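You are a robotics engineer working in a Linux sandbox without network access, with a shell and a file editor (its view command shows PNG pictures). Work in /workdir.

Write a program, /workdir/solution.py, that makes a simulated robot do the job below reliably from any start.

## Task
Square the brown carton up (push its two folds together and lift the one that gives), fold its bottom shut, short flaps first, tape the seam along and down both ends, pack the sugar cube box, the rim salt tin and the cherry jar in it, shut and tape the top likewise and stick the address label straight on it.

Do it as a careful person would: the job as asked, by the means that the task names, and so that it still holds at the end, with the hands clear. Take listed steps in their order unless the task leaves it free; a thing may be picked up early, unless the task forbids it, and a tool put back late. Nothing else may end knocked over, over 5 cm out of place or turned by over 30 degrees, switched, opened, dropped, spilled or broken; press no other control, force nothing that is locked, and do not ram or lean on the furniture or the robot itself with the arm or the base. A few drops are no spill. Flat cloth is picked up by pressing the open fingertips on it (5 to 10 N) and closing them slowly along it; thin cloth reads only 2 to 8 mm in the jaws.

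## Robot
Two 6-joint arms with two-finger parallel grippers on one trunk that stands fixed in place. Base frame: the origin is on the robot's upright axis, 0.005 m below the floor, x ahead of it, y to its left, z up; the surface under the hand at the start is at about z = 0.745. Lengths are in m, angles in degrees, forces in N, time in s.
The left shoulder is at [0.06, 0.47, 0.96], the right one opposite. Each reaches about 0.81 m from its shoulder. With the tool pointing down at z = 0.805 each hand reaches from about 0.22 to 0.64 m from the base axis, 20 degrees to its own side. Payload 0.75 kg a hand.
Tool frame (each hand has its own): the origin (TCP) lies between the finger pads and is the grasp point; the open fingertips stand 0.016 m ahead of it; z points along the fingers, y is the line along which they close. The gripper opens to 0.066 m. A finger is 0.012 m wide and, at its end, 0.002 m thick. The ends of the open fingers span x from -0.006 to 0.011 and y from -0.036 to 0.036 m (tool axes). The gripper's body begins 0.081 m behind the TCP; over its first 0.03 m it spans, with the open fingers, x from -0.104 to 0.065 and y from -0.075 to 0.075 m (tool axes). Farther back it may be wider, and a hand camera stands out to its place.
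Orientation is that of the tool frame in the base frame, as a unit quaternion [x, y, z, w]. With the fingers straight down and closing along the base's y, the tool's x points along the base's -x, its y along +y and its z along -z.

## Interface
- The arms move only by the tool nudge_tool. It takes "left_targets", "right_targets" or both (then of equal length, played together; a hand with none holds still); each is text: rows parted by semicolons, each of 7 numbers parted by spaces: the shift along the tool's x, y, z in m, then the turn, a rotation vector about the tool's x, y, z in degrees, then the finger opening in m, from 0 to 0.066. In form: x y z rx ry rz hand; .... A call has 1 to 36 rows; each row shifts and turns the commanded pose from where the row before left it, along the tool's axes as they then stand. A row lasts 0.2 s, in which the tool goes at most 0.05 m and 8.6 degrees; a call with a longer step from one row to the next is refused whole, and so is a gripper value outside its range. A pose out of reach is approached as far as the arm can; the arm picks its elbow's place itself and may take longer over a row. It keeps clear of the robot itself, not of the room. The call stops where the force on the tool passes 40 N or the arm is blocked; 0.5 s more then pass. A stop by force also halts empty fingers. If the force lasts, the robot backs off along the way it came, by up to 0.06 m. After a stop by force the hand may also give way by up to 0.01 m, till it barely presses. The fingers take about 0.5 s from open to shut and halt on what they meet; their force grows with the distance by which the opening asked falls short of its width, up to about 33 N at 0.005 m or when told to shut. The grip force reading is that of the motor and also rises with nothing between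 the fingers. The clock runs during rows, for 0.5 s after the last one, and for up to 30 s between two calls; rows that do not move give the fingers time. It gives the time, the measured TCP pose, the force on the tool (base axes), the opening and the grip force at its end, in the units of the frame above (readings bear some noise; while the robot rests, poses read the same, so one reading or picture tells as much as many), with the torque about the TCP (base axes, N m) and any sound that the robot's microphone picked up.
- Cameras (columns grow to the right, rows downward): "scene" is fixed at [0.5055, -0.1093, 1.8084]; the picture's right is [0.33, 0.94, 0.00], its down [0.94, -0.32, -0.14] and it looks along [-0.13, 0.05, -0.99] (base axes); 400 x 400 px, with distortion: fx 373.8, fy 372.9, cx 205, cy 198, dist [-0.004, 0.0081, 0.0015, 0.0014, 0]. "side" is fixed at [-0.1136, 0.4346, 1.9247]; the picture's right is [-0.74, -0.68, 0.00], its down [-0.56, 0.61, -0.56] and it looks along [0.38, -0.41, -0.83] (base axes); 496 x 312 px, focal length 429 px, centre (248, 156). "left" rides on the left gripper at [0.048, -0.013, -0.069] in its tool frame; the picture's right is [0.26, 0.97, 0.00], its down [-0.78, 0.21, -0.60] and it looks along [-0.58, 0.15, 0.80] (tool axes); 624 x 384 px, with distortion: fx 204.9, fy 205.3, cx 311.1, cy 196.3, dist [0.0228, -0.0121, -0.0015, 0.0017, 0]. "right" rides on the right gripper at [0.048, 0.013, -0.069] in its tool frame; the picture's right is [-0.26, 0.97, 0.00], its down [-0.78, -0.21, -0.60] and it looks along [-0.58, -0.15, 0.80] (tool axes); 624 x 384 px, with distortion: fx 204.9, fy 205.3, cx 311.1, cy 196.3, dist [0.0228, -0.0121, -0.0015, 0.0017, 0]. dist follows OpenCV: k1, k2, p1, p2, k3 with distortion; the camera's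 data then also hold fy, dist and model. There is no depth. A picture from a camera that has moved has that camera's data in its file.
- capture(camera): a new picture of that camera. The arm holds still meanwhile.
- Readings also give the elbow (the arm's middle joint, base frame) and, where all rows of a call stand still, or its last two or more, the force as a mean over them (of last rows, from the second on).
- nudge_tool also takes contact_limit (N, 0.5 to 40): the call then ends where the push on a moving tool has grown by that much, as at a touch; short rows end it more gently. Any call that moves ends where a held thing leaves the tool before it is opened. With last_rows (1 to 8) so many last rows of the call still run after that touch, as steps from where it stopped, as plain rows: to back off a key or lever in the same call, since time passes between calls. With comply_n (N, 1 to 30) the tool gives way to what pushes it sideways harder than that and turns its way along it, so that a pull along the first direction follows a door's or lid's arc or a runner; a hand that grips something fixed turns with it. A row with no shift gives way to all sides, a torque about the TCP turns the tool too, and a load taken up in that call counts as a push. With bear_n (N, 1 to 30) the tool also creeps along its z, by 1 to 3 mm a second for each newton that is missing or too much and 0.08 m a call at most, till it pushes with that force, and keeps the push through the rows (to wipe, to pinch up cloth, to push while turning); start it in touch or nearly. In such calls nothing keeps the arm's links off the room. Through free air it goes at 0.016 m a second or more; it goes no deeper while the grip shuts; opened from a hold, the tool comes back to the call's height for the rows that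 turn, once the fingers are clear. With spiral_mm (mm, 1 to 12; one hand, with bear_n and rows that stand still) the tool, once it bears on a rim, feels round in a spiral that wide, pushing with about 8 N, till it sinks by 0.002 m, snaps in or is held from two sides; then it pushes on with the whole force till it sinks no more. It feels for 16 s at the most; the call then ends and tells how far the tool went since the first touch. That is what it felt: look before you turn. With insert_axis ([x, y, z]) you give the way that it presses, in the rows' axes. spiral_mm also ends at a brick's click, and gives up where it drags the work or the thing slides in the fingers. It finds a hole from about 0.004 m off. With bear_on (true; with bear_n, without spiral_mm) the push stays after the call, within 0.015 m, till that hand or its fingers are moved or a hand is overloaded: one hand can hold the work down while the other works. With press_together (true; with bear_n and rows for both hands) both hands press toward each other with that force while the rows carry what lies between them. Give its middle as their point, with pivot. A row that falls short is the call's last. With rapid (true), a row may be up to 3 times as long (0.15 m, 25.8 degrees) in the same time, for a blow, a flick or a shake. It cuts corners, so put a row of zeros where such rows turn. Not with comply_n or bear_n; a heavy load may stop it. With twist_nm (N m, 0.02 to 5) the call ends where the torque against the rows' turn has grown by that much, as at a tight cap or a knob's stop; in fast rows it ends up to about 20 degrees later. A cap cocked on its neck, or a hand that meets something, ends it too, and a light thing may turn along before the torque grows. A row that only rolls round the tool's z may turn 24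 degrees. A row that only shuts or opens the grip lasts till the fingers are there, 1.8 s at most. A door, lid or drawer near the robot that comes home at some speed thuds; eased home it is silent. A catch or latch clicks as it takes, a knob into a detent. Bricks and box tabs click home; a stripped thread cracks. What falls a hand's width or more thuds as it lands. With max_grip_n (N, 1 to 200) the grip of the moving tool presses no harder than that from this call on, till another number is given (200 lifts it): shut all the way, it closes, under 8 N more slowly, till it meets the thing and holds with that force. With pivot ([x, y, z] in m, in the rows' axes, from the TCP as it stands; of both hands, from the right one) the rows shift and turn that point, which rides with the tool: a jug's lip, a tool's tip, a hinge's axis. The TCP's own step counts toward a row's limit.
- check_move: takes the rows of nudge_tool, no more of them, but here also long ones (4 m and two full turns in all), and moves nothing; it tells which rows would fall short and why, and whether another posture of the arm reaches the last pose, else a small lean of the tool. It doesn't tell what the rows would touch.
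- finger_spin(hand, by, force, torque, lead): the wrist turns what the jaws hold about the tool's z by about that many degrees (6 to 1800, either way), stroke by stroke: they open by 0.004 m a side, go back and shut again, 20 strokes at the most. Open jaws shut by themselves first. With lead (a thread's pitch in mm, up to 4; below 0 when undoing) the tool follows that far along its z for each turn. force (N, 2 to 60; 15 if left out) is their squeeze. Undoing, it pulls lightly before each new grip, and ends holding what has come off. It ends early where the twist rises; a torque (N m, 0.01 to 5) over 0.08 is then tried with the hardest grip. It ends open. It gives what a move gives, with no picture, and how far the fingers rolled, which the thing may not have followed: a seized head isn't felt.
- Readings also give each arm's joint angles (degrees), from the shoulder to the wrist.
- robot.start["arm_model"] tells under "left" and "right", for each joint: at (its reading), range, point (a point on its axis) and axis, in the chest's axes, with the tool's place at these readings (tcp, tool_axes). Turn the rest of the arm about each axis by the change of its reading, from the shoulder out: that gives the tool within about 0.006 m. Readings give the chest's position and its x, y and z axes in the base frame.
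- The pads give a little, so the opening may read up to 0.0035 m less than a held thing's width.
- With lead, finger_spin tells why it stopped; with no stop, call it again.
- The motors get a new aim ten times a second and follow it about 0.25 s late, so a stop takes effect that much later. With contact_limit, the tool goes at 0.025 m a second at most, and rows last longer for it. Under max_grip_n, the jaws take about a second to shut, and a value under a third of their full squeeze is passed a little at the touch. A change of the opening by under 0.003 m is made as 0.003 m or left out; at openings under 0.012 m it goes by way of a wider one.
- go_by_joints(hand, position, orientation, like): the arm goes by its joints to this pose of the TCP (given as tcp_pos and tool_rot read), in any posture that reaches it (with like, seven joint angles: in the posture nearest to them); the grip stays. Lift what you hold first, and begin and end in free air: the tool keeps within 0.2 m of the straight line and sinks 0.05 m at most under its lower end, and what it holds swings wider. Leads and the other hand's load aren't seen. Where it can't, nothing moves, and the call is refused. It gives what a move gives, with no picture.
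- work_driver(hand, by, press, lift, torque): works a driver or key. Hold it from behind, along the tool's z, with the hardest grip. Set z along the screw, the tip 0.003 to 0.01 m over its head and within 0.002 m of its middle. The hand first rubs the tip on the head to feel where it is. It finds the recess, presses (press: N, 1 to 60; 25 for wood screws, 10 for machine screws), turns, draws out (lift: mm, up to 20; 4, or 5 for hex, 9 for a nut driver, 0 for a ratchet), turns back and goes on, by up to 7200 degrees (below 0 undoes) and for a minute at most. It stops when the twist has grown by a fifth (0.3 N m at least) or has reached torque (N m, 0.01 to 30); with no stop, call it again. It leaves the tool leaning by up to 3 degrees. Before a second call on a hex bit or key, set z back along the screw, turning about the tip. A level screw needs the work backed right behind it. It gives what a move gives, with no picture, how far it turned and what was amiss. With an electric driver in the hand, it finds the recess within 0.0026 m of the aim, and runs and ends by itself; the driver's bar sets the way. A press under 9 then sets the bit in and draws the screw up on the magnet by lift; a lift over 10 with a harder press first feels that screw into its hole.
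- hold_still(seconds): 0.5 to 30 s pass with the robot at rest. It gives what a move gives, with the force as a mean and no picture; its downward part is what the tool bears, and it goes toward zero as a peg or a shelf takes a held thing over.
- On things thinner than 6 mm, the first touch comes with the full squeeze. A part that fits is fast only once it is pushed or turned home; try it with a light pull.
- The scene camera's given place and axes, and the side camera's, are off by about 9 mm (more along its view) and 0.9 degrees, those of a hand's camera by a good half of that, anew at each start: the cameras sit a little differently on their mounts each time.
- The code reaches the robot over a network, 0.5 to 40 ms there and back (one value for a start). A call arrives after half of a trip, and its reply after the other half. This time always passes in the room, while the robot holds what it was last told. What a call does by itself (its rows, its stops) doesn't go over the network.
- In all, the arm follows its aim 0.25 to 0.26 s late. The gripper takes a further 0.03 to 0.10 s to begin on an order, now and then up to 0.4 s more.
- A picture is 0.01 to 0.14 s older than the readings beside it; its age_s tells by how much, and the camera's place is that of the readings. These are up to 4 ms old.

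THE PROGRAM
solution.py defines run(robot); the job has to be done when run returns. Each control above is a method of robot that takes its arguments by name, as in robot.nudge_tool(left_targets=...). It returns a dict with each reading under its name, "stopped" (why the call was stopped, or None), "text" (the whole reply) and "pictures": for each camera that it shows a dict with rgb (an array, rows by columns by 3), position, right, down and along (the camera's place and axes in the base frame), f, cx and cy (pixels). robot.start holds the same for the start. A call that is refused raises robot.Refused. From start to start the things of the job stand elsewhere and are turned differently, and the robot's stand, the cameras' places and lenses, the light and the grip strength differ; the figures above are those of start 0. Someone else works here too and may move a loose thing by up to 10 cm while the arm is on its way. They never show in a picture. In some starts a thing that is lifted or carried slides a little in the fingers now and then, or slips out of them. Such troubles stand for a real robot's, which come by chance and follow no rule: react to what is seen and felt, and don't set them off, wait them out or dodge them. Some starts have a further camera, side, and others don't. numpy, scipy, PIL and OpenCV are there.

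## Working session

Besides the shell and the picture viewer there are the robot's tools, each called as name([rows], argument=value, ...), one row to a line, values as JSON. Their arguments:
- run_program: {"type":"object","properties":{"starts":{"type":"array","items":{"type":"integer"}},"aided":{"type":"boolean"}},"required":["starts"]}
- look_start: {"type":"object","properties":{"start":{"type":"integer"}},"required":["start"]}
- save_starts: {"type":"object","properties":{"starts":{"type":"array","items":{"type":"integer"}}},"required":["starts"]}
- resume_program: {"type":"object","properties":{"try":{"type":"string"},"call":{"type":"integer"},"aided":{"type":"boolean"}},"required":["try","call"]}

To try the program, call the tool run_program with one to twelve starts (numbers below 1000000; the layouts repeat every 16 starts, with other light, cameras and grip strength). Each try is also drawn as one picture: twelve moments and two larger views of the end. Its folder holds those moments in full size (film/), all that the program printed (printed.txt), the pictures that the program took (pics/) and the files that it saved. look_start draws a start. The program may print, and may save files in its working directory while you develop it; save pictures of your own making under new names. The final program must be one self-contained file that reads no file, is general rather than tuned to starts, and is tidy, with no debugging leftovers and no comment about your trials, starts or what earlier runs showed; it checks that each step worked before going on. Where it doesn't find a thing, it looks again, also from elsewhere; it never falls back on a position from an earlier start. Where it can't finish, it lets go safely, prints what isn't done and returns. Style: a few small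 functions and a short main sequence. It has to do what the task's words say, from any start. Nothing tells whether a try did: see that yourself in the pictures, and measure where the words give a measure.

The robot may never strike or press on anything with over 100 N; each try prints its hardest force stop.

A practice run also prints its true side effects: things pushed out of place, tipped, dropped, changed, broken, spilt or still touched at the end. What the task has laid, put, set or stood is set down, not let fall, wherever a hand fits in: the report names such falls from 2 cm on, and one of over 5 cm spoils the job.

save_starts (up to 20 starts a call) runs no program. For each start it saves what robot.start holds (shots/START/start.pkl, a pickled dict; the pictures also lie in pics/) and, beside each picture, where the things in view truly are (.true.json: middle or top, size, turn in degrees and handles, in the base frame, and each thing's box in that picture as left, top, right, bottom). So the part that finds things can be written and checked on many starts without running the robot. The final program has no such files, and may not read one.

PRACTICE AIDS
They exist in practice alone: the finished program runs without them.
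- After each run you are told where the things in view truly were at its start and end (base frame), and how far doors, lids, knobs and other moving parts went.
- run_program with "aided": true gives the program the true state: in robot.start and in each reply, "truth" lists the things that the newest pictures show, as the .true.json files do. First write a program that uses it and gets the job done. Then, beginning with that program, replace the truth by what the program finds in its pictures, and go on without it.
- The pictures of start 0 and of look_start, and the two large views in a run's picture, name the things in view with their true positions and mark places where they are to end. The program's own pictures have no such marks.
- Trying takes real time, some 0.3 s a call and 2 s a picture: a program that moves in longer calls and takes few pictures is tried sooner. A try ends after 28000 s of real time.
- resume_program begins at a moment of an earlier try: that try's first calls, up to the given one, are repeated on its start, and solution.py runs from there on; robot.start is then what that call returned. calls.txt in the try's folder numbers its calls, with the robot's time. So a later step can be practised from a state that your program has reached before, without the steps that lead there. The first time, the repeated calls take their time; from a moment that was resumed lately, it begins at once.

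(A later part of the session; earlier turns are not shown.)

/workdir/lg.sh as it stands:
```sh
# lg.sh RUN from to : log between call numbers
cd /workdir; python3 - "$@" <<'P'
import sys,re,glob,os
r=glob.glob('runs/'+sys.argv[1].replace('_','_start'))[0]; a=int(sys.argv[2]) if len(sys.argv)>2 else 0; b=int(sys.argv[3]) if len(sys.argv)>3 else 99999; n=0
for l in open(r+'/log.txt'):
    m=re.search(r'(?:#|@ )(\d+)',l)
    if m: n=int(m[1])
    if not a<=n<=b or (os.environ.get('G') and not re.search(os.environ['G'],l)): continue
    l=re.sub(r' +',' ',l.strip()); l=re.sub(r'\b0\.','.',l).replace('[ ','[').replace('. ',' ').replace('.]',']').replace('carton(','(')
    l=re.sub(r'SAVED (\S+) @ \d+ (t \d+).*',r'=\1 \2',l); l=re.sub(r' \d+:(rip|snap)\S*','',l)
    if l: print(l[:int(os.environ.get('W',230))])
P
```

```bash
cd /workdir; grep -c "OK [0-9]" tmp/o.txt; tail -3 solution.py; ls runs | tail -1
```

```text
22
_run=run
def run(robot):
    spy=Spy(robot); SPY[:]=[spy]; CAMS[:]=list(robot.start['pictures']); _run(spy)
141_start264
```

run_program(starts=[267,268,269,270,271,272,273,274,275,276,277,279], aided=true)

```text
start 267: the program ran to its end; ended at 1447 s after 793 calls; force stops 0; side effects: none; picture: runs/142_start267/film.png
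truly, at the start (base frame, m): brown carton middle [0.422, -0.202, 0.751], turned -115.0 degrees; sugar cube box middle [0.411, 0.032, 0.766], turned 36.0 degrees; brown carton inside top [0.378, -0.18, 0.837], turned -115.0 degrees; rim salt tin middle [0.476, 0.147, 0.766], turned 161.0 degrees; cherry jar middle [0.373, 0.179, 0.779], turned -94.0 degrees; address label middle [0.576, 0.119, 0.824], turned -118.0 degrees; label feeder middle [0.599, 0.107, 0.786], turned -118.0 degrees; brown carton left bottom flap middle [0.352, -0.129, 0.757], turned to 0.0 degrees (shut 90.0, open 0.0); brown carton front bottom flap middle [0.333, -0.159, 0.751], turned to 0.0 degrees (shut 90.0, open 0.0); brown carton left wall middle [0.437, -0.17, 0.757], turned to 2.0 degrees (shut 90.0, open 0.0); brown carton back bottom flap middle [0.26, -0.312, 0.76], turned to 0.0 degrees (shut 90.0, open 0.0); brown carton back wall middle [0.349, -0.355, 0.76], turned to 178.0 degrees (shut 90.0, open 0.0); brown carton left top flap middle [0.523, -0.211, 0.757], turned to 0.0 degrees (shut 90.0, open 0.0); brown carton front top flap middle [0.511, -0.244, 0.751], turned to 0.0 degrees (shut 90.0, open 0.0); brown carton back top flap middle [0.438, -0.398, 0.76], turned to 0.0 degrees (shut 90.0, open 0.0)
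truly, at the end (base frame, m): brown carton middle [0.479, -0.126, 0.806], turned -53.0 degrees; address label middle [0.433, -0.142, 0.864], turned -143.0 degrees; brown carton right top flap middle [0.457, -0.239, 0.858], turned to 89.9 degrees (shut 90.0, open 0.0); brown carton back top flap middle [0.372, -0.201, 0.862], turned to 90.1 degrees (shut 90.0, open 0.0); red tape gun middle [0.323, -0.633, 0.778], turned 1.0 degrees; brown carton back wall middle [0.337, -0.227, 0.806], turned to 88.2 degrees (shut 90.0, open 0.0); brown carton right wall middle [0.482, -0.274, 0.806], turned to 91.8 degrees (shut 90.0, open 0.0)
truly, parts that move: brown carton left bottom flap turns from 90 (shut) to 0 (open) degrees: 0 at the start, 0 to 107.1 on the way, 89.7 at the end; brown carton front bottom flap turns from 90 (shut) to 0 (open) degrees: 0 at the start, 0 to 90.3 on the way, 90 at the end; brown carton left wall turns from 90 (shut) to 0 (open) degrees: 2 at the start, 2 to 135 on the way, 91.8 at the end; brown carton back bottom flap turns from 90 (shut) to 0 (open) degrees: 0 at the start, -0.2 to 90.3 on the way, 90 at the end; brown carton back wall turns from 90 (shut) to 0 (open) degrees: 178 at the start, 45 to 178 on the way, 88.2 at the end; brown carton left top flap turns from 90 (shut) to 0 (open) degrees: 0 at the start, 0 to 108.7 on the way, 89.9 at the end; brown carton front top flap turns from 90 (shut) to 0 (open) degrees: 0 at the start, -0.1 to 90.3 on the way, 90.2 at the end; brown carton back top flap turns from 90 (shut) to 0 (open) degrees: 0 at the start, 0 to 90.3 on the way, 90.1 at the end

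start 268: the program ran to its end; ended at 1697 s after 912 calls; force stops 0; side effects: none; picture: runs/142_start268/film.png
truly, at the start (base frame, m): brown carton middle [0.382, -0.264, 0.742], turned -102.0 degrees; sugar cube box middle [0.381, 0.129, 0.757], turned -148.0 degrees; brown carton inside top [0.334, -0.254, 0.829], turned -102.0 degrees; rim salt tin middle [0.513, 0.12, 0.757], turned 7.0 degrees; cherry jar middle [0.453, 0.032, 0.77], turned 77.0 degrees; address label middle [0.54, -0.016, 0.815], turned -102.0 degrees; label feeder middle [0.566, -0.021, 0.778], turned -102.0 degrees; brown carton back top flap middle [0.445, -0.451, 0.752], turned to 0.0 degrees (shut 90.0, open 0.0); brown carton back wall middle [0.348, -0.431, 0.752], turned to 178.0 degrees (shut 90.0, open 0.0); brown carton front top flap middle [0.479, -0.284, 0.742], turned to 0.0 degrees (shut 90.0, open 0.0); brown carton left top flap middle [0.482, -0.249, 0.749], turned to 0.0 degrees (shut 90.0, open 0.0); brown carton left wall middle [0.389, -0.23, 0.749], turned to 2.0 degrees (shut 90.0, open 0.0); brown carton right top flap middle [0.434, -0.484, 0.745], turned to -0.0 degrees (shut 90.0, open 0.0); brown carton left bottom flap middle [0.296, -0.211, 0.749], turned to 0.0 degrees (shut 90.0, open 0.0); brown carton right wall middle [0.341, -0.465, 0.745], turned to 2.0 degrees (shut 90.0, open 0.0); brown carton back bottom flap middle [0.251, -0.411, 0.752], turned to 0.0 degrees (shut 90.0, open 0.0)
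truly, at the end (base frame, m): brown carton middle [0.441, -0.136, 0.797], turned -40.0 degrees; address label middle [0.402, -0.163, 0.855], turned -130.0 degrees; brown carton back top flap middle [0.354, -0.233, 0.853], turned to 90.1 degrees (shut 90.0, open 0.0); brown carton right top flap middle [0.445, -0.25, 0.849], turned to 89.8 degrees (shut 90.0, open 0.0); brown carton back wall middle [0.326, -0.266, 0.798], turned to 88.3 degrees (shut 90.0, open 0.0); brown carton right wall middle [0.477, -0.279, 0.797], turned to 91.7 degrees (shut 90.0, open 0.0); brown carton front top flap middle [0.413, -0.169, 0.853], turned to 90.1 degrees (shut 90.0, open 0.0); brown carton left top flap middle [0.322, -0.152, 0.849], turned to 89.8 degrees (shut 90.0, open 0.0)
truly, parts that move: brown carton back top flap turns from 90 (shut) to 0 (open) degrees: 0 at the start, -0.4 to 90.3 on the way, 90.1 at the end; brown carton back wall turns from 90 (shut) to 0 (open) degrees: 178 at the start, 45 to 178 on the way, 88.3 at the end; brown carton front top flap turns from 90 (shut) to 0 (open) degrees: 0 at the start, -0.7 to 90.3 on the way, 90.1 at the end; brown carton left top flap turns from 90 (shut) to 0 (open) degrees: 0 at the start, 0 to 107.6 on the way, 89.8 at the end; brown carton left wall turns from 90 (shut) to 0 (open) degrees: 2 at the start, 2 to 135 on the way, 91.7 at the end; brown carton right top flap turns from 90 (shut) to 0 (open) degrees: -0 at the start, -0 to 104.3 on the way, 89.8 at the end; brown carton left bottom flap turns from 90 (shut) to 0 (open) degrees: 0 at the start, 0 to 108.7 on the way, 89.7 at the end; brown carton right wall turns from 90 (shut) to 0 (open) degrees: 2 at the start, 2 to 135 on the way, 91.7 at the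 end

start 269: the program ran to its end; ended at 1546 s after 845 calls; force stops 1, the hardest at 40 N; side effects: none; picture: runs/142_start269/film.png
truly, at the start (base frame, m): brown carton middle [0.393, -0.155, 0.746], turned -94.0 degrees; sugar cube box middle [0.305, 0.096, 0.761], turned -94.0 degrees; brown carton inside top [0.344, -0.152, 0.833], turned -94.0 degrees; rim salt tin middle [0.392, 0.019, 0.761], turned 4.0 degrees; cherry jar middle [0.341, 0.19, 0.774], turned -159.0 degrees; address label middle [0.516, 0.112, 0.819], turned -94.0 degrees; brown carton left bottom flap middle [0.301, -0.114, 0.753], turned to 0.0 degrees (shut 90.0, open 0.0); brown carton front bottom flap middle [0.295, -0.148, 0.746], turned to 0.0 degrees (shut 90.0, open 0.0); brown carton left wall middle [0.395, -0.12, 0.753], turned to 2.0 degrees (shut 90.0, open 0.0); brown carton back bottom flap middle [0.283, -0.318, 0.756], turned to 0.0 degrees (shut 90.0, open 0.0); label feeder middle [0.542, 0.111, 0.782], turned -94.0 degrees; brown carton back wall middle [0.382, -0.325, 0.756], turned to 178.0 degrees (shut 90.0, open 0.0); brown carton left top flap middle [0.49, -0.126, 0.753], turned to 0.0 degrees (shut 90.0, open 0.0); brown carton right wall middle [0.379, -0.36, 0.749], turned to 2.0 degrees (shut 90.0, open 0.0); brown carton front top flap middle [0.492, -0.162, 0.746], turned to 0.0 degrees (shut 90.0, open 0.0); brown carton back top flap middle [0.48, -0.331, 0.756], turned to 0.0 degrees (shut 90.0, open 0.0)
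truly, at the end (base frame, m): brown carton middle [0.483, -0.123, 0.802], turned -53.0 degrees; address label middle [0.439, -0.139, 0.859], turned -141.0 degrees; brown carton right top flap middle [0.46, -0.235, 0.853], turned to 89.9 degrees (shut 90.0, open 0.0); brown carton back top flap middle [0.375, -0.196, 0.857], turned to 90.1 degrees (shut 90.0, open 0.0); red tape gun middle [0.383, -0.59, 0.773], turned 5.0 degrees; brown carton right wall middle [0.484, -0.27, 0.802], turned to 91.9 degrees (shut 90.0, open 0.0); brown carton back wall middle [0.34, -0.222, 0.802], turned to 88.1 degrees (shut 90.0, open 0.0)
truly, parts that move: brown carton left bottom flap turns from 90 (shut) to 0 (open) degrees: 0 at the start, 0 to 105.9 on the way, 89.7 at the end; brown carton front bottom flap turns from 90 (shut) to 0 (open) degrees: 0 at the start, -0.1 to 90.3 on the way, 90 at the end; brown carton left wall turns from 90 (shut) to 0 (open) degrees: 2 at the start, 2 to 135 on the way, 91.9 at the end; brown carton back bottom flap turns from 90 (shut) to 0 (open) degrees: 0 at the start, -0.3 to 90.3 on the way, 90 at the end; brown carton back wall turns from 90 (shut) to 0 (open) degrees: 178 at the start, 45 to 178 on the way, 88.1 at the end; brown carton left top flap turns from 90 (shut) to 0 (open) degrees: 0 at the start, 0 to 107.2 on the way, 89.9 at the end; brown carton right wall turns from 90 (shut) to 0 (open) degrees: 2 at the start, 2 to 135 on the way, 91.9 at the end; brown carton front top flap turns from 90 (shut) to 0 (open) degrees: 0 at the start, -0.2 to 90.3 on the way, 90.2 at the end

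start 270: the program ran to its end; ended at 1258 s after 610 calls; force stops 0; side effects: none; picture: runs/142_start270/film.png
truly, at the start (base frame, m): brown carton middle [0.339, -0.093, 0.743], turned -91.0 degrees; sugar cube box middle [0.24, 0.155, 0.758], turned -91.0 degrees; brown carton inside top [0.289, -0.091, 0.83], turned -91.0 degrees; rim salt tin middle [0.388, 0.073, 0.758], turned -108.0 degrees; cherry jar middle [0.471, 0.057, 0.771], turned 162.0 degrees; address label middle [0.451, 0.18, 0.817], turned -91.0 degrees; brown carton left top flap middle [0.435, -0.06, 0.75], turned to 0.0 degrees (shut 90.0, open 0.0); brown carton front top flap middle [0.438, -0.095, 0.743], turned to 0.0 degrees (shut 90.0, open 0.0); brown carton left wall middle [0.34, -0.058, 0.75], turned to 2.0 degrees (shut 90.0, open 0.0); label feeder middle [0.477, 0.179, 0.779], turned -91.0 degrees; brown carton back top flap middle [0.433, -0.265, 0.753], turned to 0.0 degrees (shut 90.0, open 0.0); brown carton back wall middle [0.335, -0.263, 0.753], turned to 178.0 degrees (shut 90.0, open 0.0); brown carton left bottom flap middle [0.245, -0.055, 0.75], turned to 0.0 degrees (shut 90.0, open 0.0); brown carton front bottom flap middle [0.24, -0.09, 0.743], turned to 0.0 degrees (shut 90.0, open 0.0); brown carton right top flap middle [0.429, -0.3, 0.746], turned to -0.0 degrees (shut 90.0, open 0.0); brown carton right wall middle [0.334, -0.298, 0.746], turned to 2.0 degrees (shut 90.0, open 0.0)
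truly, at the end (base frame, m): brown carton middle [0.468, -0.241, 0.799], turned -83.0 degrees; sugar cube box middle [0.24, 0.155, 0.758], turned -91.0 degrees; brown carton inside top [0.382, -0.251, 0.749], turned -83.0 degrees; rim salt tin middle [0.373, -0.167, 0.766], turned -40.0 degrees; cherry jar middle [0.395, -0.336, 0.779], turned 37.0 degrees; address label middle [0.451, 0.18, 0.817], turned -91.0 degrees; brown carton right top flap middle [0.395, -0.369, 0.894], turned to -0.0 degrees (shut 90.0, open 0.0); brown carton back top flap middle [0.296, -0.254, 0.898], turned to 1.3 degrees (shut 90.0, open 0.0); brown carton front top flap middle [0.468, -0.241, 0.898], turned to 0.2 degrees (shut 90.0, open 0.0); brown carton right wall middle [0.395, -0.369, 0.799], turned to 92.1 degrees (shut 90.0, open 0.0); red tape gun middle [0.41, -0.535, 0.77], turned 7.0 degrees; brown carton back wall middle [0.295, -0.255, 0.799], turned to 87.9 degrees (shut 90.0, open 0.0)
truly, parts that move: brown carton left top flap turns from 90 (shut) to 0 (open) degrees: 0 at the start, 0 to 0.8 on the way, 0.8 at the end; brown carton front top flap turns from 90 (shut) to 0 (open) degrees: 0 at the start, 0 to 1.6 on the way, 0.2 at the end; brown carton left wall turns from 90 (shut) to 0 (open) degrees: 2 at the start, 2 to 135 on the way, 92.1 at the end; brown carton back top flap turns from 90 (shut) to 0 (open) degrees: 0 at the start, -0.1 to 1.3 on the way, 1.3 at the end; brown carton back wall turns from 90 (shut) to 0 (open) degrees: 178 at the start, 45 to 178 on the way, 87.9 at the end; brown carton left bottom flap turns from 90 (shut) to 0 (open) degrees: 0 at the start, 0 to 109.1 on the way, 89.8 at the end; brown carton front bottom flap turns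 from 90 (shut) to 0 (open) degrees: 0 at the start, 0 to 90.3 on the way, 90.1 at the end; brown carton right top flap turns from 90 (shut) to 0 (open) degrees: -0 at the start, -0 to -0 on the way, -0 at the end

start 271: the program ran to its end; ended at 1591 s after 873 calls; force stops 1, the hardest at 40 N; side effects: none; picture: runs/142_start271/film.png
truly, at the start (base frame, m): sugar cube box middle [0.557, 0.156, 0.759], turned 112.0 degrees; brown carton inside top [0.349, -0.124, 0.83], turned -97.0 degrees; rim salt tin middle [0.571, 0.014, 0.759], turned -62.0 degrees; cherry jar middle [0.415, 0.119, 0.772], turned 146.0 degrees; address label middle [0.661, 0.15, 0.817], turned -109.0 degrees; brown carton front bottom flap middle [0.3, -0.118, 0.743], turned to 0.0 degrees (shut 90.0, open 0.0); brown carton left bottom flap middle [0.308, -0.084, 0.75], turned to 0.0 degrees (shut 90.0, open 0.0); brown carton back bottom flap middle [0.279, -0.287, 0.753], turned to 0.0 degrees (shut 90.0, open 0.0); brown carton left wall middle [0.402, -0.095, 0.75], turned to 2.0 degrees (shut 90.0, open 0.0); brown carton back wall middle [0.377, -0.299, 0.753], turned to 178.0 degrees (shut 90.0, open 0.0); brown carton left top flap middle [0.497, -0.107, 0.75], turned to 0.0 degrees (shut 90.0, open 0.0); brown carton front top flap middle [0.496, -0.142, 0.743], turned to 0.0 degrees (shut 90.0, open 0.0); brown carton back top flap middle [0.476, -0.311, 0.753], turned to 0.0 degrees (shut 90.0, open 0.0)
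truly, at the end (base frame, m): brown carton middle [0.487, -0.126, 0.799], turned -54.0 degrees; address label middle [0.441, -0.143, 0.857], turned -143.0 degrees; brown carton back top flap middle [0.379, -0.198, 0.855], turned to 90.1 degrees (shut 90.0, open 0.0)
truly, parts that move: brown carton front bottom flap turns from 90 (shut) to 0 (open) degrees: 0 at the start, -0.2 to 90.3 on the way, 90 at the end; brown carton left bottom flap turns from 90 (shut) to 0 (open) degrees: 0 at the start, 0 to 109.4 on the way, 89.7 at the end; brown carton back bottom flap turns from 90 (shut) to 0 (open) degrees: 0 at the start, 0 to 90.3 on the way, 90 at the end; brown carton left wall turns from 90 (shut) to 0 (open) degrees: 2 at the start, 2 to 135 on the way, 91.8 at the end; brown carton back wall turns from 90 (shut) to 0 (open) degrees: 178 at the start, 45 to 178 on the way, 88.2 at the end; brown carton left top flap turns from 90 (shut) to 0 (open) degrees: 0 at the start, 0 to 107 on the way, 89.8 at the end; brown carton front top flap turns from 90 (shut) to 0 (open) degrees: 0 at the start, -0.5 to 90.3 on the way, 90.1 at the end; brown carton back top flap turns from 90 (shut) to 0 (open) degrees: 0 at the start, 0 to 90.3 on the way, 90.1 at the end

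start 272: the program ran to its end; ended at 1835 s after 1020 calls; force stops 5, the hardest at 40 N; side effects: none; picture: runs/142_start272/film.png
truly, at the start (base frame, m): brown carton middle [0.407, -0.194, 0.738], turned -92.0 degrees; sugar cube box middle [0.505, -0.037, 0.753], turned -11.0 degrees; brown carton inside top [0.357, -0.192, 0.824], turned -92.0 degrees; rim salt tin middle [0.382, 0.242, 0.753], turned -99.0 degrees; cherry jar middle [0.388, -0.016, 0.766], turned -57.0 degrees; address label middle [0.491, 0.12, 0.811], turned -92.0 degrees; brown carton left wall middle [0.408, -0.159, 0.745], turned to 2.0 degrees (shut 90.0, open 0.0); brown carton left bottom flap middle [0.314, -0.155, 0.745], turned to 0.0 degrees (shut 90.0, open 0.0); brown carton front bottom flap middle [0.308, -0.19, 0.738], turned to 0.0 degrees (shut 90.0, open 0.0); brown carton left top flap middle [0.503, -0.163, 0.745], turned to 0.0 degrees (shut 90.0, open 0.0); brown carton front top flap middle [0.506, -0.199, 0.738], turned to 0.0 degrees (shut 90.0, open 0.0); brown carton back wall middle [0.4, -0.364, 0.748], turned to 178.0 degrees (shut 90.0, open 0.0); brown carton back bottom flap middle [0.301, -0.36, 0.748], turned to 0.0 degrees (shut 90.0, open 0.0); brown carton right wall middle [0.398, -0.399, 0.741], turned to 2.0 degrees (shut 90.0, open 0.0); brown carton right bottom flap middle [0.303, -0.395, 0.741], turned to -0.0 degrees (shut 90.0, open 0.0); brown carton back top flap middle [0.498, -0.368, 0.748], turned to 0.0 degrees (shut 90.0, open 0.0)
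truly, at the end (base frame, m): brown carton middle [0.459, -0.131, 0.793], turned -55.0 degrees; address label middle [0.404, -0.131, 0.851], turned -146.0 degrees; brown carton right top flap middle [0.431, -0.242, 0.845], turned to 89.9 degrees (shut 90.0, open 0.0); red tape gun middle [0.378, -0.587, 0.765], turned 6.0 degrees; brown carton back top flap middle [0.348, -0.201, 0.849], turned to 90.1 degrees (shut 90.0, open 0.0); brown carton right wall middle [0.455, -0.279, 0.793], turned to 91.6 degrees (shut 90.0, open 0.0)
truly, parts that move: brown carton left wall turns from 90 (shut) to 0 (open) degrees: 2 at the start, 2 to 135 on the way, 91.6 at the end; brown carton left bottom flap turns from 90 (shut) to 0 (open) degrees: 0 at the start, 0 to 110.1 on the way, 89.7 at the end; brown carton front bottom flap turns from 90 (shut) to 0 (open) degrees: 0 at the start, 0 to 90.3 on the way, 90 at the end; brown carton left top flap turns from 90 (shut) to 0 (open) degrees: 0 at the start, 0 to 110.4 on the way, 89.9 at the end; brown carton front top flap turns from 90 (shut) to 0 (open) degrees: 0 at the start, -1 to 90.3 on the way, 90.1 at the end; brown carton back wall turns from 90 (shut) to 0 (open) degrees: 178 at the start, 45 to 178 on the way, 88.4 at the end; brown carton back bottom flap turns from 90 (shut) to 0 (open) degrees: 0 at the start, -0.7 to 90.3 on the way, 90 at the end; brown carton right wall turns from 90 (shut) to 0 (open) degrees: 2 at the start, 2 to 135 on the way, 91.6 at the end

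start 273: the program ran to its end; ended at 1573 s after 844 calls; force stops 0; side effects: none; picture: runs/142_start273/film.png
truly, at the start (base frame, m): brown carton middle [0.339, -0.181, 0.751], turned -87.0 degrees; sugar cube box middle [0.223, 0.058, 0.766], turned -87.0 degrees; brown carton inside top [0.29, -0.184, 0.838], turned -87.0 degrees; rim salt tin middle [0.376, 0.214, 0.766], turned -84.0 degrees; cherry jar middle [0.233, 0.195, 0.779], turned 18.0 degrees; address label middle [0.431, 0.098, 0.824], turned -87.0 degrees; label feeder middle [0.457, 0.1, 0.787], turned -87.0 degrees; brown carton left bottom flap middle [0.243, -0.151, 0.758], turned to 0.0 degrees (shut 90.0, open 0.0); brown carton left wall middle [0.338, -0.146, 0.758], turned to 2.0 degrees (shut 90.0, open 0.0); brown carton front bottom flap middle [0.24, -0.186, 0.751], turned to 0.0 degrees (shut 90.0, open 0.0); brown carton left top flap middle [0.432, -0.142, 0.758], turned to 0.0 degrees (shut 90.0, open 0.0); brown carton front top flap middle [0.438, -0.177, 0.751], turned to 0.0 degrees (shut 90.0, open 0.0); brown carton back bottom flap middle [0.249, -0.356, 0.761], turned to 0.0 degrees (shut 90.0, open 0.0); brown carton back wall middle [0.347, -0.351, 0.761], turned to 178.0 degrees (shut 90.0, open 0.0); brown carton right bottom flap middle [0.254, -0.391, 0.754], turned to -0.0 degrees (shut 90.0, open 0.0); brown carton right wall middle [0.349, -0.386, 0.754], turned to 2.0 degrees (shut 90.0, open 0.0)
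truly, at the end (base frame, m): brown carton middle [0.479, -0.129, 0.807], turned -54.0 degrees; address label middle [0.434, -0.142, 0.864], turned -143.0 degrees; brown carton right top flap middle [0.454, -0.241, 0.859], turned to 89.9 degrees (shut 90.0, open 0.0); brown carton back top flap middle [0.369, -0.201, 0.862], turned to 90.1 degrees (shut 90.0, open 0.0); red tape gun middle [0.378, -0.611, 0.778], turned 13.0 degrees; brown carton right wall middle [0.478, -0.277, 0.807], turned to 92.0 degrees (shut 90.0, open 0.0); brown carton back wall middle [0.334, -0.226, 0.807], turned to 88.0 degrees (shut 90.0, open 0.0); brown carton front top flap middle [0.444, -0.155, 0.862], turned to 90.2 degrees (shut 90.0, open 0.0)
truly, parts that move: brown carton left bottom flap turns from 90 (shut) to 0 (open) degrees: 0 at the start, 0 to 105.5 on the way, 89.7 at the end; brown carton left wall turns from 90 (shut) to 0 (open) degrees: 2 at the start, 2 to 135 on the way, 92 at the end; brown carton front bottom flap turns from 90 (shut) to 0 (open) degrees: 0 at the start, -0.2 to 90.3 on the way, 90 at the end; brown carton left top flap turns from 90 (shut) to 0 (open) degrees: 0 at the start, 0 to 103 on the way, 89.9 at the end; brown carton front top flap turns from 90 (shut) to 0 (open) degrees: 0 at the start, -0.3 to 90.3 on the way, 90.2 at the end; brown carton back bottom flap turns from 90 (shut) to 0 (open) degrees: 0 at the start, -0.5 to 90.3 on the way, 90 at the end; brown carton back wall turns from 90 (shut) to 0 (open) degrees: 178 at the start, 45 to 178 on the way, 88 at the end; brown carton right bottom flap turns from 90 (shut) to 0 (open) degrees: -0 at the start, -0 to 108.2 on the way, 89.7 at the end

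start 274: the program ran to its end; ended at 1440 s after 779 calls; force stops 5, the hardest at 40 N; side effects: none; picture: runs/142_start274/film.png
truly, at the start (base frame, m): brown carton middle [0.353, -0.16, 0.738], turned -89.0 degrees; sugar cube box middle [0.475, 0.249, 0.753], turned -107.0 degrees; brown carton inside top [0.304, -0.161, 0.825], turned -89.0 degrees; rim salt tin middle [0.427, 0.069, 0.753], turned 107.0 degrees; cherry jar middle [0.583, 0.189, 0.766], turned 15.0 degrees; address label middle [0.606, 0.046, 0.812], turned -130.0 degrees; brown carton left wall middle [0.352, -0.125, 0.745], turned to 2.0 degrees (shut 90.0, open 0.0); brown carton left top flap middle [0.447, -0.123, 0.745], turned to 0.0 degrees (shut 90.0, open 0.0); brown carton front top flap middle [0.452, -0.158, 0.738], turned to 0.0 degrees (shut 90.0, open 0.0); brown carton left bottom flap middle [0.258, -0.127, 0.745], turned to 0.0 degrees (shut 90.0, open 0.0); brown carton back wall middle [0.357, -0.33, 0.748], turned to 178.0 degrees (shut 90.0, open 0.0); brown carton front bottom flap middle [0.254, -0.163, 0.738], turned to 0.0 degrees (shut 90.0, open 0.0); brown carton back top flap middle [0.456, -0.328, 0.748], turned to 0.0 degrees (shut 90.0, open 0.0); brown carton back bottom flap middle [0.259, -0.333, 0.748], turned to 0.0 degrees (shut 90.0, open 0.0); label feeder middle [0.626, 0.03, 0.774], turned -130.0 degrees
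truly, at the end (base frame, m): brown carton middle [0.458, -0.129, 0.794], turned -54.0 degrees; address label middle [0.411, -0.146, 0.851], turned -143.0 degrees; brown carton right top flap middle [0.434, -0.24, 0.846], turned to 90.0 degrees (shut 90.0, open 0.0); brown carton back top flap middle [0.349, -0.201, 0.849], turned to 90.1 degrees (shut 90.0, open 0.0); brown carton right wall middle [0.458, -0.276, 0.794], turned to 91.8 degrees (shut 90.0, open 0.0); brown carton back wall middle [0.314, -0.226, 0.794], turned to 88.2 degrees (shut 90.0, open 0.0)
truly, parts that move: brown carton left wall turns from 90 (shut) to 0 (open) degrees: 2 at the start, 2 to 135 on the way, 91.8 at the end; brown carton left top flap turns from 90 (shut) to 0 (open) degrees: 0 at the start, 0 to 100.6 on the way, 90 at the end; brown carton front top flap turns from 90 (shut) to 0 (open) degrees: 0 at the start, -0.4 to 90.3 on the way, 90.3 at the end; brown carton left bottom flap turns from 90 (shut) to 0 (open) degrees: 0 at the start, 0 to 102.6 on the way, 89.7 at the end; brown carton back wall turns from 90 (shut) to 0 (open) degrees: 178 at the start, 45 to 178 on the way, 88.2 at the end; brown carton front bottom flap turns from 90 (shut) to 0 (open) degrees: 0 at the start, -0.2 to 90.3 on the way, 90 at the end; brown carton back top flap turns from 90 (shut) to 0 (open) degrees: 0 at the start, -1 to 90.3 on the way, 90.1 at the end; brown carton back bottom flap turns from 90 (shut) to 0 (open) degrees: 0 at the start, -0.1 to 90.3 on the way, 90 at the end

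start 275: the program ran to its end; ended at 1631 s after 844 calls; force stops 1, the hardest at 40 N; side effects: none; picture: runs/142_start275/film.png
truly, at the start (base frame, m): brown carton middle [0.374, -0.162, 0.741], turned -68.0 degrees; sugar cube box middle [0.329, 0.062, 0.756], turned 62.0 degrees; brown carton inside top [0.328, -0.18, 0.828], turned -68.0 degrees; rim salt tin middle [0.456, 0.11, 0.756], turned 39.0 degrees; cherry jar middle [0.566, 0.241, 0.769], turned 96.0 degrees; address label middle [0.573, 0.068, 0.814], turned -73.0 degrees; brown carton left wall middle [0.361, -0.129, 0.748], turned to 2.0 degrees (shut 90.0, open 0.0); brown carton left top flap middle [0.449, -0.094, 0.748], turned to 0.0 degrees (shut 90.0, open 0.0); brown carton front top flap middle [0.466, -0.125, 0.741], turned to 0.0 degrees (shut 90.0, open 0.0); brown carton left bottom flap middle [0.273, -0.165, 0.748], turned to 0.0 degrees (shut 90.0, open 0.0); brown carton front bottom flap middle [0.282, -0.199, 0.741], turned to 0.0 degrees (shut 90.0, open 0.0); brown carton back wall middle [0.437, -0.32, 0.751], turned to 178.0 degrees (shut 90.0, open 0.0); brown carton back top flap middle [0.529, -0.283, 0.751], turned to 0.0 degrees (shut 90.0, open 0.0); brown carton back bottom flap middle [0.345, -0.356, 0.751], turned to 0.0 degrees (shut 90.0, open 0.0); label feeder middle [0.597, 0.076, 0.777], turned -73.0 degrees; leaflet middle [0.762, -0.25, 0.872], turned -103.0 degrees
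truly, at the end (base frame, m): brown carton middle [0.456, -0.126, 0.797], turned -54.0 degrees; address label middle [0.411, -0.142, 0.854], turned -145.0 degrees; brown carton right top flap middle [0.43, -0.238, 0.848], turned to 89.9 degrees (shut 90.0, open 0.0); red tape gun middle [0.486, -0.559, 0.768], turned -14.0 degrees; brown carton right wall middle [0.454, -0.274, 0.797], turned to 91.8 degrees (shut 90.0, open 0.0); brown carton back top flap middle [0.346, -0.198, 0.852], turned to 90.1 degrees (shut 90.0, open 0.0); brown carton front top flap middle [0.421, -0.151, 0.852], turned to 90.2 degrees (shut 90.0, open 0.0)
truly, parts that move: brown carton left wall turns from 90 (shut) to 0 (open) degrees: 2 at the start, 2 to 135 on the way, 91.8 at the end; brown carton left top flap turns from 90 (shut) to 0 (open) degrees: 0 at the start, 0 to 103.6 on the way, 89.9 at the end; brown carton front top flap turns from 90 (shut) to 0 (open) degrees: 0 at the start, -0.1 to 90.3 on the way, 90.2 at the end; brown carton left bottom flap turns from 90 (shut) to 0 (open) degrees: 0 at the start, 0 to 107 on the way, 89.7 at the end; brown carton front bottom flap turns from 90 (shut) to 0 (open) degrees: 0 at the start, -0.1 to 90.3 on the way, 90 at the end; brown carton back wall turns from 90 (shut) to 0 (open) degrees: 178 at the start, 45 to 178 on the way, 88.2 at the end; brown carton back top flap turns from 90 (shut) to 0 (open) degrees: 0 at the start, 0 to 90.3 on the way, 90.1 at the end; brown carton back bottom flap turns from 90 (shut) to 0 (open) degrees: 0 at the start, -1.3 to 90.3 on the way, 90 at the end

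start 276: the program ran to its end; ended at 1414 s after 764 calls; force stops 0; side effects: none; picture: runs/142_start276/film.png
truly, at the start (base frame, m): sugar cube box middle [0.337, 0.19, 0.762], turned 132.0 degrees; brown carton inside top [0.352, -0.139, 0.833], turned -88.0 degrees; rim salt tin middle [0.296, 0.061, 0.762], turned 123.0 degrees; cherry jar middle [0.429, 0.044, 0.775], turned 159.0 degrees; address label middle [0.541, 0.134, 0.82], turned -113.0 degrees; brown carton left bottom flap middle [0.305, -0.105, 0.753], turned to 0.0 degrees (shut 90.0, open 0.0); brown carton front bottom flap middle [0.302, -0.14, 0.747], turned to 0.0 degrees (shut 90.0, open 0.0); brown carton left wall middle [0.4, -0.102, 0.753], turned to 2.0 degrees (shut 90.0, open 0.0); brown carton back bottom flap middle [0.307, -0.31, 0.756], turned to 0.0 degrees (shut 90.0, open 0.0); brown carton back wall middle [0.406, -0.307, 0.756], turned to 178.0 degrees (shut 90.0, open 0.0); brown carton left top flap middle [0.495, -0.099, 0.753], turned to 0.0 degrees (shut 90.0, open 0.0); brown carton front top flap middle [0.5, -0.134, 0.747], turned to 0.0 degrees (shut 90.0, open 0.0); brown carton back top flap middle [0.505, -0.304, 0.756], turned to 0.0 degrees (shut 90.0, open 0.0); label feeder middle [0.565, 0.123, 0.782], turned -113.0 degrees
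truly, at the end (base frame, m): brown carton middle [0.484, -0.122, 0.802], turned -53.0 degrees; address label middle [0.441, -0.135, 0.86], turned -142.0 degrees; brown carton back top flap middle [0.377, -0.196, 0.858], turned to 90.1 degrees (shut 90.0, open 0.0); brown carton right top flap middle [0.462, -0.234, 0.854], turned to 90.0 degrees (shut 90.0, open 0.0); brown carton back wall middle [0.342, -0.222, 0.802], turned to 88.0 degrees (shut 90.0, open 0.0)
truly, parts that move: brown carton left bottom flap turns from 90 (shut) to 0 (open) degrees: 0 at the start, 0 to 110.2 on the way, 89.7 at the end; brown carton front bottom flap turns from 90 (shut) to 0 (open) degrees: 0 at the start, -0.3 to 90.3 on the way, 90 at the end; brown carton left wall turns from 90 (shut) to 0 (open) degrees: 2 at the start, 2 to 135 on the way, 92 at the end; brown carton back bottom flap turns from 90 (shut) to 0 (open) degrees: 0 at the start, -0.6 to 90.3 on the way, 90 at the end; brown carton back wall turns from 90 (shut) to 0 (open) degrees: 178 at the start, 45 to 178 on the way, 88 at the end; brown carton left top flap turns from 90 (shut) to 0 (open) degrees: 0 at the start, 0 to 115.8 on the way, 90 at the end; brown carton front top flap turns from 90 (shut) to 0 (open) degrees: 0 at the start, -1 to 90.3 on the way, 90.3 at the end; brown carton back top flap turns from 90 (shut) to 0 (open) degrees: 0 at the start, -0.1 to 90.3 on the way, 90.1 at the end

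start 277: the program ran to its end; ended at 739 s after 472 calls; force stops 1, the hardest at 40 N; side effects: none; picture: runs/142_start277/film.png
truly, at the start (base frame, m): brown carton middle [0.485, -0.222, 0.733], turned -89.0 degrees; sugar cube box middle [0.289, -0.013, 0.748], turned -69.0 degrees; brown carton inside top [0.436, -0.223, 0.819], turned -89.0 degrees; rim salt tin middle [0.437, 0.182, 0.748], turned 88.0 degrees; cherry jar middle [0.337, 0.171, 0.761], turned -63.0 degrees; address label middle [0.566, 0.072, 0.806], turned -69.0 degrees; brown carton left bottom flap middle [0.389, -0.189, 0.739], turned to 0.0 degrees (shut 90.0, open 0.0); brown carton front bottom flap middle [0.386, -0.224, 0.733], turned to 0.0 degrees (shut 90.0, open 0.0); brown carton left wall middle [0.484, -0.187, 0.739], turned to 2.0 degrees (shut 90.0, open 0.0); label feeder middle [0.59, 0.082, 0.768], turned -69.0 degrees; brown carton back bottom flap middle [0.39, -0.394, 0.742], turned to 0.0 degrees (shut 90.0, open 0.0); brown carton left top flap middle [0.579, -0.185, 0.739], turned to 0.0 degrees (shut 90.0, open 0.0); brown carton right bottom flap middle [0.395, -0.429, 0.736], turned to -0.0 degrees (shut 90.0, open 0.0); brown carton back wall middle [0.489, -0.392, 0.742], turned to 178.0 degrees (shut 90.0, open 0.0); brown carton front top flap middle [0.584, -0.22, 0.733], turned to 0.0 degrees (shut 90.0, open 0.0); brown carton right wall middle [0.49, -0.427, 0.736], turned to 2.0 degrees (shut 90.0, open 0.0)
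truly, at the end (base frame, m): brown carton middle [0.337, -0.245, 0.872], turned -44.0 degrees; sugar cube box middle [0.286, -0.002, 0.748], turned -67.0 degrees; brown carton inside top [0.396, -0.182, 0.922], turned -44.0 degrees; rim salt tin middle [0.437, 0.182, 0.748], turned 88.0 degrees; cherry jar middle [0.337, 0.171, 0.761], turned -63.0 degrees; address label middle [0.566, 0.072, 0.806], turned -69.0 degrees; brown carton front bottom flap middle [0.36, -0.22, 0.954], turned to 52.8 degrees (shut 90.0, open 0.0); brown carton right bottom flap middle [0.45, -0.236, 0.925], turned to 88.8 degrees (shut 90.0, open 0.0); brown carton back bottom flap middle [0.428, -0.14, 0.954], turned to 52.9 degrees (shut 90.0, open 0.0); brown carton right wall middle [0.483, -0.264, 0.872], turned to 91.8 degrees (shut 90.0, open 0.0); brown carton left bottom flap middle [0.338, -0.125, 0.925], turned to 88.8 degrees (shut 90.0, open 0.0); brown carton back wall middle [0.452, -0.115, 0.872], turned to 88.2 degrees (shut 90.0, open 0.0); brown carton front top flap middle [0.337, -0.244, 0.773], turned to 1.4 degrees (shut 90.0, open 0.0); brown carton left wall middle [0.306, -0.096, 0.872], turned to 91.8 degrees (shut 90.0, open 0.0); brown carton right top flap middle [0.483, -0.264, 0.777], turned to -0.0 degrees (shut 90.0, open 0.0)
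truly, parts that move: brown carton left bottom flap turns from 90 (shut) to 0 (open) degrees: 0 at the start, 0 to 109.7 on the way, 88.8 at the end; brown carton front bottom flap turns from 90 (shut) to 0 (open) degrees: 0 at the start, 0 to 90.1 on the way, 52.8 at the end; brown carton left wall turns from 90 (shut) to 0 (open) degrees: 2 at the start, 2 to 135 on the way, 91.8 at the end; brown carton back bottom flap turns from 90 (shut) to 0 (open) degrees: 0 at the start, 0 to 90.1 on the way, 52.9 at the end; brown carton left top flap turns from 90 (shut) to 0 (open) degrees: 0 at the start, 0 to 0 on the way, 0 at the end; brown carton right bottom flap turns from 90 (shut) to 0 (open) degrees: -0 at the start, -0 to 107.9 on the way, 88.8 at the end; brown carton back wall turns from 90 (shut) to 0 (open) degrees: 178 at the start, 45 to 178 on the way, 88.2 at the end; brown carton front top flap turns from 90 (shut) to 0 (open) degrees: 0 at the start, 0 to 2.2 on the way, 1.4 at the end

start 279: the program ran to its end; ended at 1601 s after 855 calls; force stops 0; side effects: none; picture: runs/142_start279/film.png
truly, at the start (base frame, m): brown carton middle [0.26, -0.151, 0.742], turned -95.0 degrees; sugar cube box middle [0.337, 0.034, 0.757], turned 32.0 degrees; brown carton inside top [0.211, -0.146, 0.828], turned -95.0 degrees; rim salt tin middle [0.329, 0.149, 0.757], turned 19.0 degrees; cherry jar middle [0.441, -0.05, 0.77], turned -137.0 degrees; address label middle [0.537, 0.08, 0.815], turned -132.0 degrees; label feeder middle [0.556, 0.062, 0.777], turned -132.0 degrees; brown carton left top flap middle [0.358, -0.125, 0.749], turned to 0.0 degrees (shut 90.0, open 0.0); brown carton left wall middle [0.264,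 -0.116, 0.749], turned to 2.0 degrees (shut 90.0, open 0.0); brown carton front top flap middle [0.359, -0.16, 0.742], turned to 0.0 degrees (shut 90.0, open 0.0); brown carton back wall middle [0.244, -0.32, 0.752], turned to 178.0 degrees (shut 90.0, open 0.0); brown carton back top flap middle [0.343, -0.329, 0.752], turned to 0.0 degrees (shut 90.0, open 0.0); brown carton left bottom flap middle [0.169, -0.107, 0.749], turned to 0.0 degrees (shut 90.0, open 0.0); brown carton front bottom flap middle [0.162, -0.142, 0.742], turned to 0.0 degrees (shut 90.0, open 0.0); brown carton back bottom flap middle [0.146, -0.311, 0.752], turned to 0.0 degrees (shut 90.0, open 0.0)
truly, at the end (base frame, m): brown carton middle [0.463, -0.125, 0.797], turned -52.0 degrees; address label middle [0.418, -0.145, 0.855], turned -142.0 degrees; brown carton right top flap middle [0.442, -0.238, 0.849], turned to 90.0 degrees (shut 90.0, open 0.0); brown carton back top flap middle [0.356, -0.201, 0.853], turned to 90.1 degrees (shut 90.0, open 0.0); brown carton right wall middle [0.467, -0.273, 0.797], turned to 91.8 degrees (shut 90.0, open 0.0); brown carton back wall middle [0.322, -0.227, 0.797], turned to 88.2 degrees (shut 90.0, open 0.0)
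truly, parts that move: brown carton left top flap turns from 90 (shut) to 0 (open) degrees: 0 at the start, 0 to 106.5 on the way, 90 at the end; brown carton left wall turns from 90 (shut) to 0 (open) degrees: 2 at the start, 2 to 135 on the way, 91.8 at the end; brown carton front top flap turns from 90 (shut) to 0 (open) degrees: 0 at the start, -1 to 90.3 on the way, 90.3 at the end; brown carton back wall turns from 90 (shut) to 0 (open) degrees: 178 at the start, 45 to 178 on the way, 88.2 at the end; brown carton back top flap turns from 90 (shut) to 0 (open) degrees: 0 at the start, -0.3 to 90.3 on the way, 90.1 at the end; brown carton left bottom flap turns from 90 (shut) to 0 (open) degrees: 0 at the start, 0 to 107.6 on the way, 89.8 at the end; brown carton front bottom flap turns from 90 (shut) to 0 (open) degrees: 0 at the start, -0.2 to 90.3 on the way, 90 at the end; brown carton back bottom flap turns from 90 (shut) to 0 (open) degrees: 0 at the start, -0.2 to 90.3 on the way, 90 at the end
```

```bash
cd /workdir; for D in runs/142_start*; do echo -n "${D##*start}: "; grep -o "FAILED[^[]*\['[a-z_]*\|Stopped because[^.]*\|#[0-9]* nudge_tool stopped.\{32\}" $D/log.txt | sed "s/nudge_tool stopped in row [0-9]*//; s/FAILED //" | tr '\n' ';' | cut -c1-520; echo; done; W=190 sh lg.sh 142_277 195 340 | grep -v "^=fail\|^#[0-9]* err" | head -40
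```

```text
267: 
268: the fingers have landed on something ['pack_one;the cherry jar has been moved ['pack_one;

269: #688  (right hand): the forc;

270: there is no room to take a good ['pack_one;there is no room to take a good ['pack_one;there is no room to take a good ['pack_one;there is no room to take a good ['pack_one;there is no room to take a good ['pack_one;Stopped because there is no room to take a good;

271: the sugar cube box has been moved ['pack_one;#730  (right hand): the forc;

272: #73  (right hand): the forc;#77  (right hand): the forc;#80  (right hand): the forc;#83  (right hand): the forc;a move was cut short ['square_up;the right arm does not reach ['square_up;#866  (right hand): the forc;

273: there is no room to roll over ['turn_upright;the sugar cube box has been moved ['pack_one;

274: #458  (left hand): the force;#462  (left hand): the force;#466  (left hand): the force;#470  (left hand): the force;#474  (left hand): the force;a move was cut short ['pack_one;

275: #245  (right hand): the hel;something has slipped out of the fingers ['tape;the tape gun has slipped in the fingers ['tape;#660  (right hand): the forc;

276: 
277: #149  (left hand): the force;#333  (right hand): the held;something has slipped out of the fingers ['tape;the tape gun has been moved ['tape;the tape gun has been moved ['tape;the tape gun has been moved ['tape;the tape gun has been moved ['tape;Stopped because the tape gun has been moved;

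279: 
?stand_it_up 3s [(.447 -.238 -89) (.380 -.180 -82) [.012 .03] .02 -.05] room 8;#208 felt roll 90 th 90 l[-125 13 23] f29 r[123 -10 25 123 56 25] f20 lag 8
#210 felt roll 90 th 88 l[-125 12 23] f21 r[123 -10 25 125 56 25] f19 lag 9
#213 carried roll -0 th 89 l[-124 15 29] f19 r[125 -9 31 125 57 31] f15 lag 9
#223 LOC (.382 -.182 -82) moved (.002 .002 0) skew 0 hits [228, 128] err [-1 -5 -3] yaw -.2 roll 0 tilt .0 th 89 fl 0 0 0 0 | 0 0 0 0
=stand_on_end223 t 334
?crease_short_flaps 0s [(.382 -.182 -82) 30 90] room 15; plan crease_short_flaps 0s room 15 [(.382 -.182 -82) 30 90]
#229 crease l[- 4 6] r[5 3 2] err [3 -2 -3] yaw .3 roll 0 tilt -.0 th 90 fl 24 26 0 0 | 0 0 ? 1
#240 LOC (.385 -.180 -81) moved (-.001 .003 1) skew 1 hits [220] err [- -6 -3] yaw -.3 roll 0 tilt .0 th 89 fl 9 10 0 0 | 0 0 0 1
?crease_short_flaps 0s [(.385 -.180 -81) 110 0] room 15; plan crease_short_flaps 0s room 15 [(.385 -.180 -81) 110 0]
#246 crease l[2 -2 8] r[1 1 ] err [3 -8 -3] yaw -.1 roll -0 tilt -.0 th 90 fl 109 107 0 0 | 0 0 ? 0
#257 LOC (.384 -.183 -80) moved (.002 -.001 0) skew 0 hits [208] err [ -7 -3] yaw -.5 roll 0 tilt -.0 th 90 fl 57 55 0 0 | 0 0 1 ?
=crease257 t 407
?work_on_the_carton 0s [(.380 -.180 -48) 1] room 12; plan slide 0s room 12 [(.384 -.183 -80) (.380 -.180 -48) 1 30 25]
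#270 felt roll 0 th 89 l[-125 10 32] f19 r[132 -25 32 133 41 32] f12 lag 3
#273 felt roll 0 th 89 l[-124 8 32] f12 r[132 -29 31 133 37 31] f15 lag 6
#275 carried roll 0 th 89 l[-123 -2 33] f17 r[134 -35 33 134 31 33] f19 lag 5
#285 LOC (.385 -.179 -46) moved (.003 .005 2) skew 1 hits [180] err [-3 -4 -3] yaw -1.8 roll 0 tilt .0 th 89 fl 56 55 0 0 | 0 0 1 0
?close 0s [(.385 -.179 -46)] room 15;=place_for_taping285 t 450
#303 press_ r[-2 2 4] err [8 6 -3] yaw 2.3 roll 0 tilt .0 th 92 fl 89 89 84 67 | 0 0 0 0
#319 LOC (.399 -.178 -44) moved (.009 .010 3) skew -3 hits [138] err [-2 -6 -3] yaw .0 roll -0 tilt -.0 th 92 fl 89 89 90 90 | 0 0 2 0
=shut319 t 513
?room_to_tape 0s [(.399 -.178 -44) 118 0] room 15; ?take_gun 0s [gun(.664 -.624 28)] room 15; spot gun .96 (.661 -.625 30) [2 2] 0
#332 gun believed [7 - 20] -15.6 true [2 - 16] in -.2 out -16.0 w 21.8
plan run_tape 0s room 15 [(.399 -.178 -44) 118 0]
#333 nudge_tool stopped in row 7 (right hand): the held thing left the tool; the commanded pose is now the measured one
FAILED something has slipped out of the fingers ['tape', 'perform', 'run_tape', 'enter', 'descend', 'rise', 'play', 'play', 'require']
spot gun .37 (.520 -.657 41) [-144 -32] 11
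```

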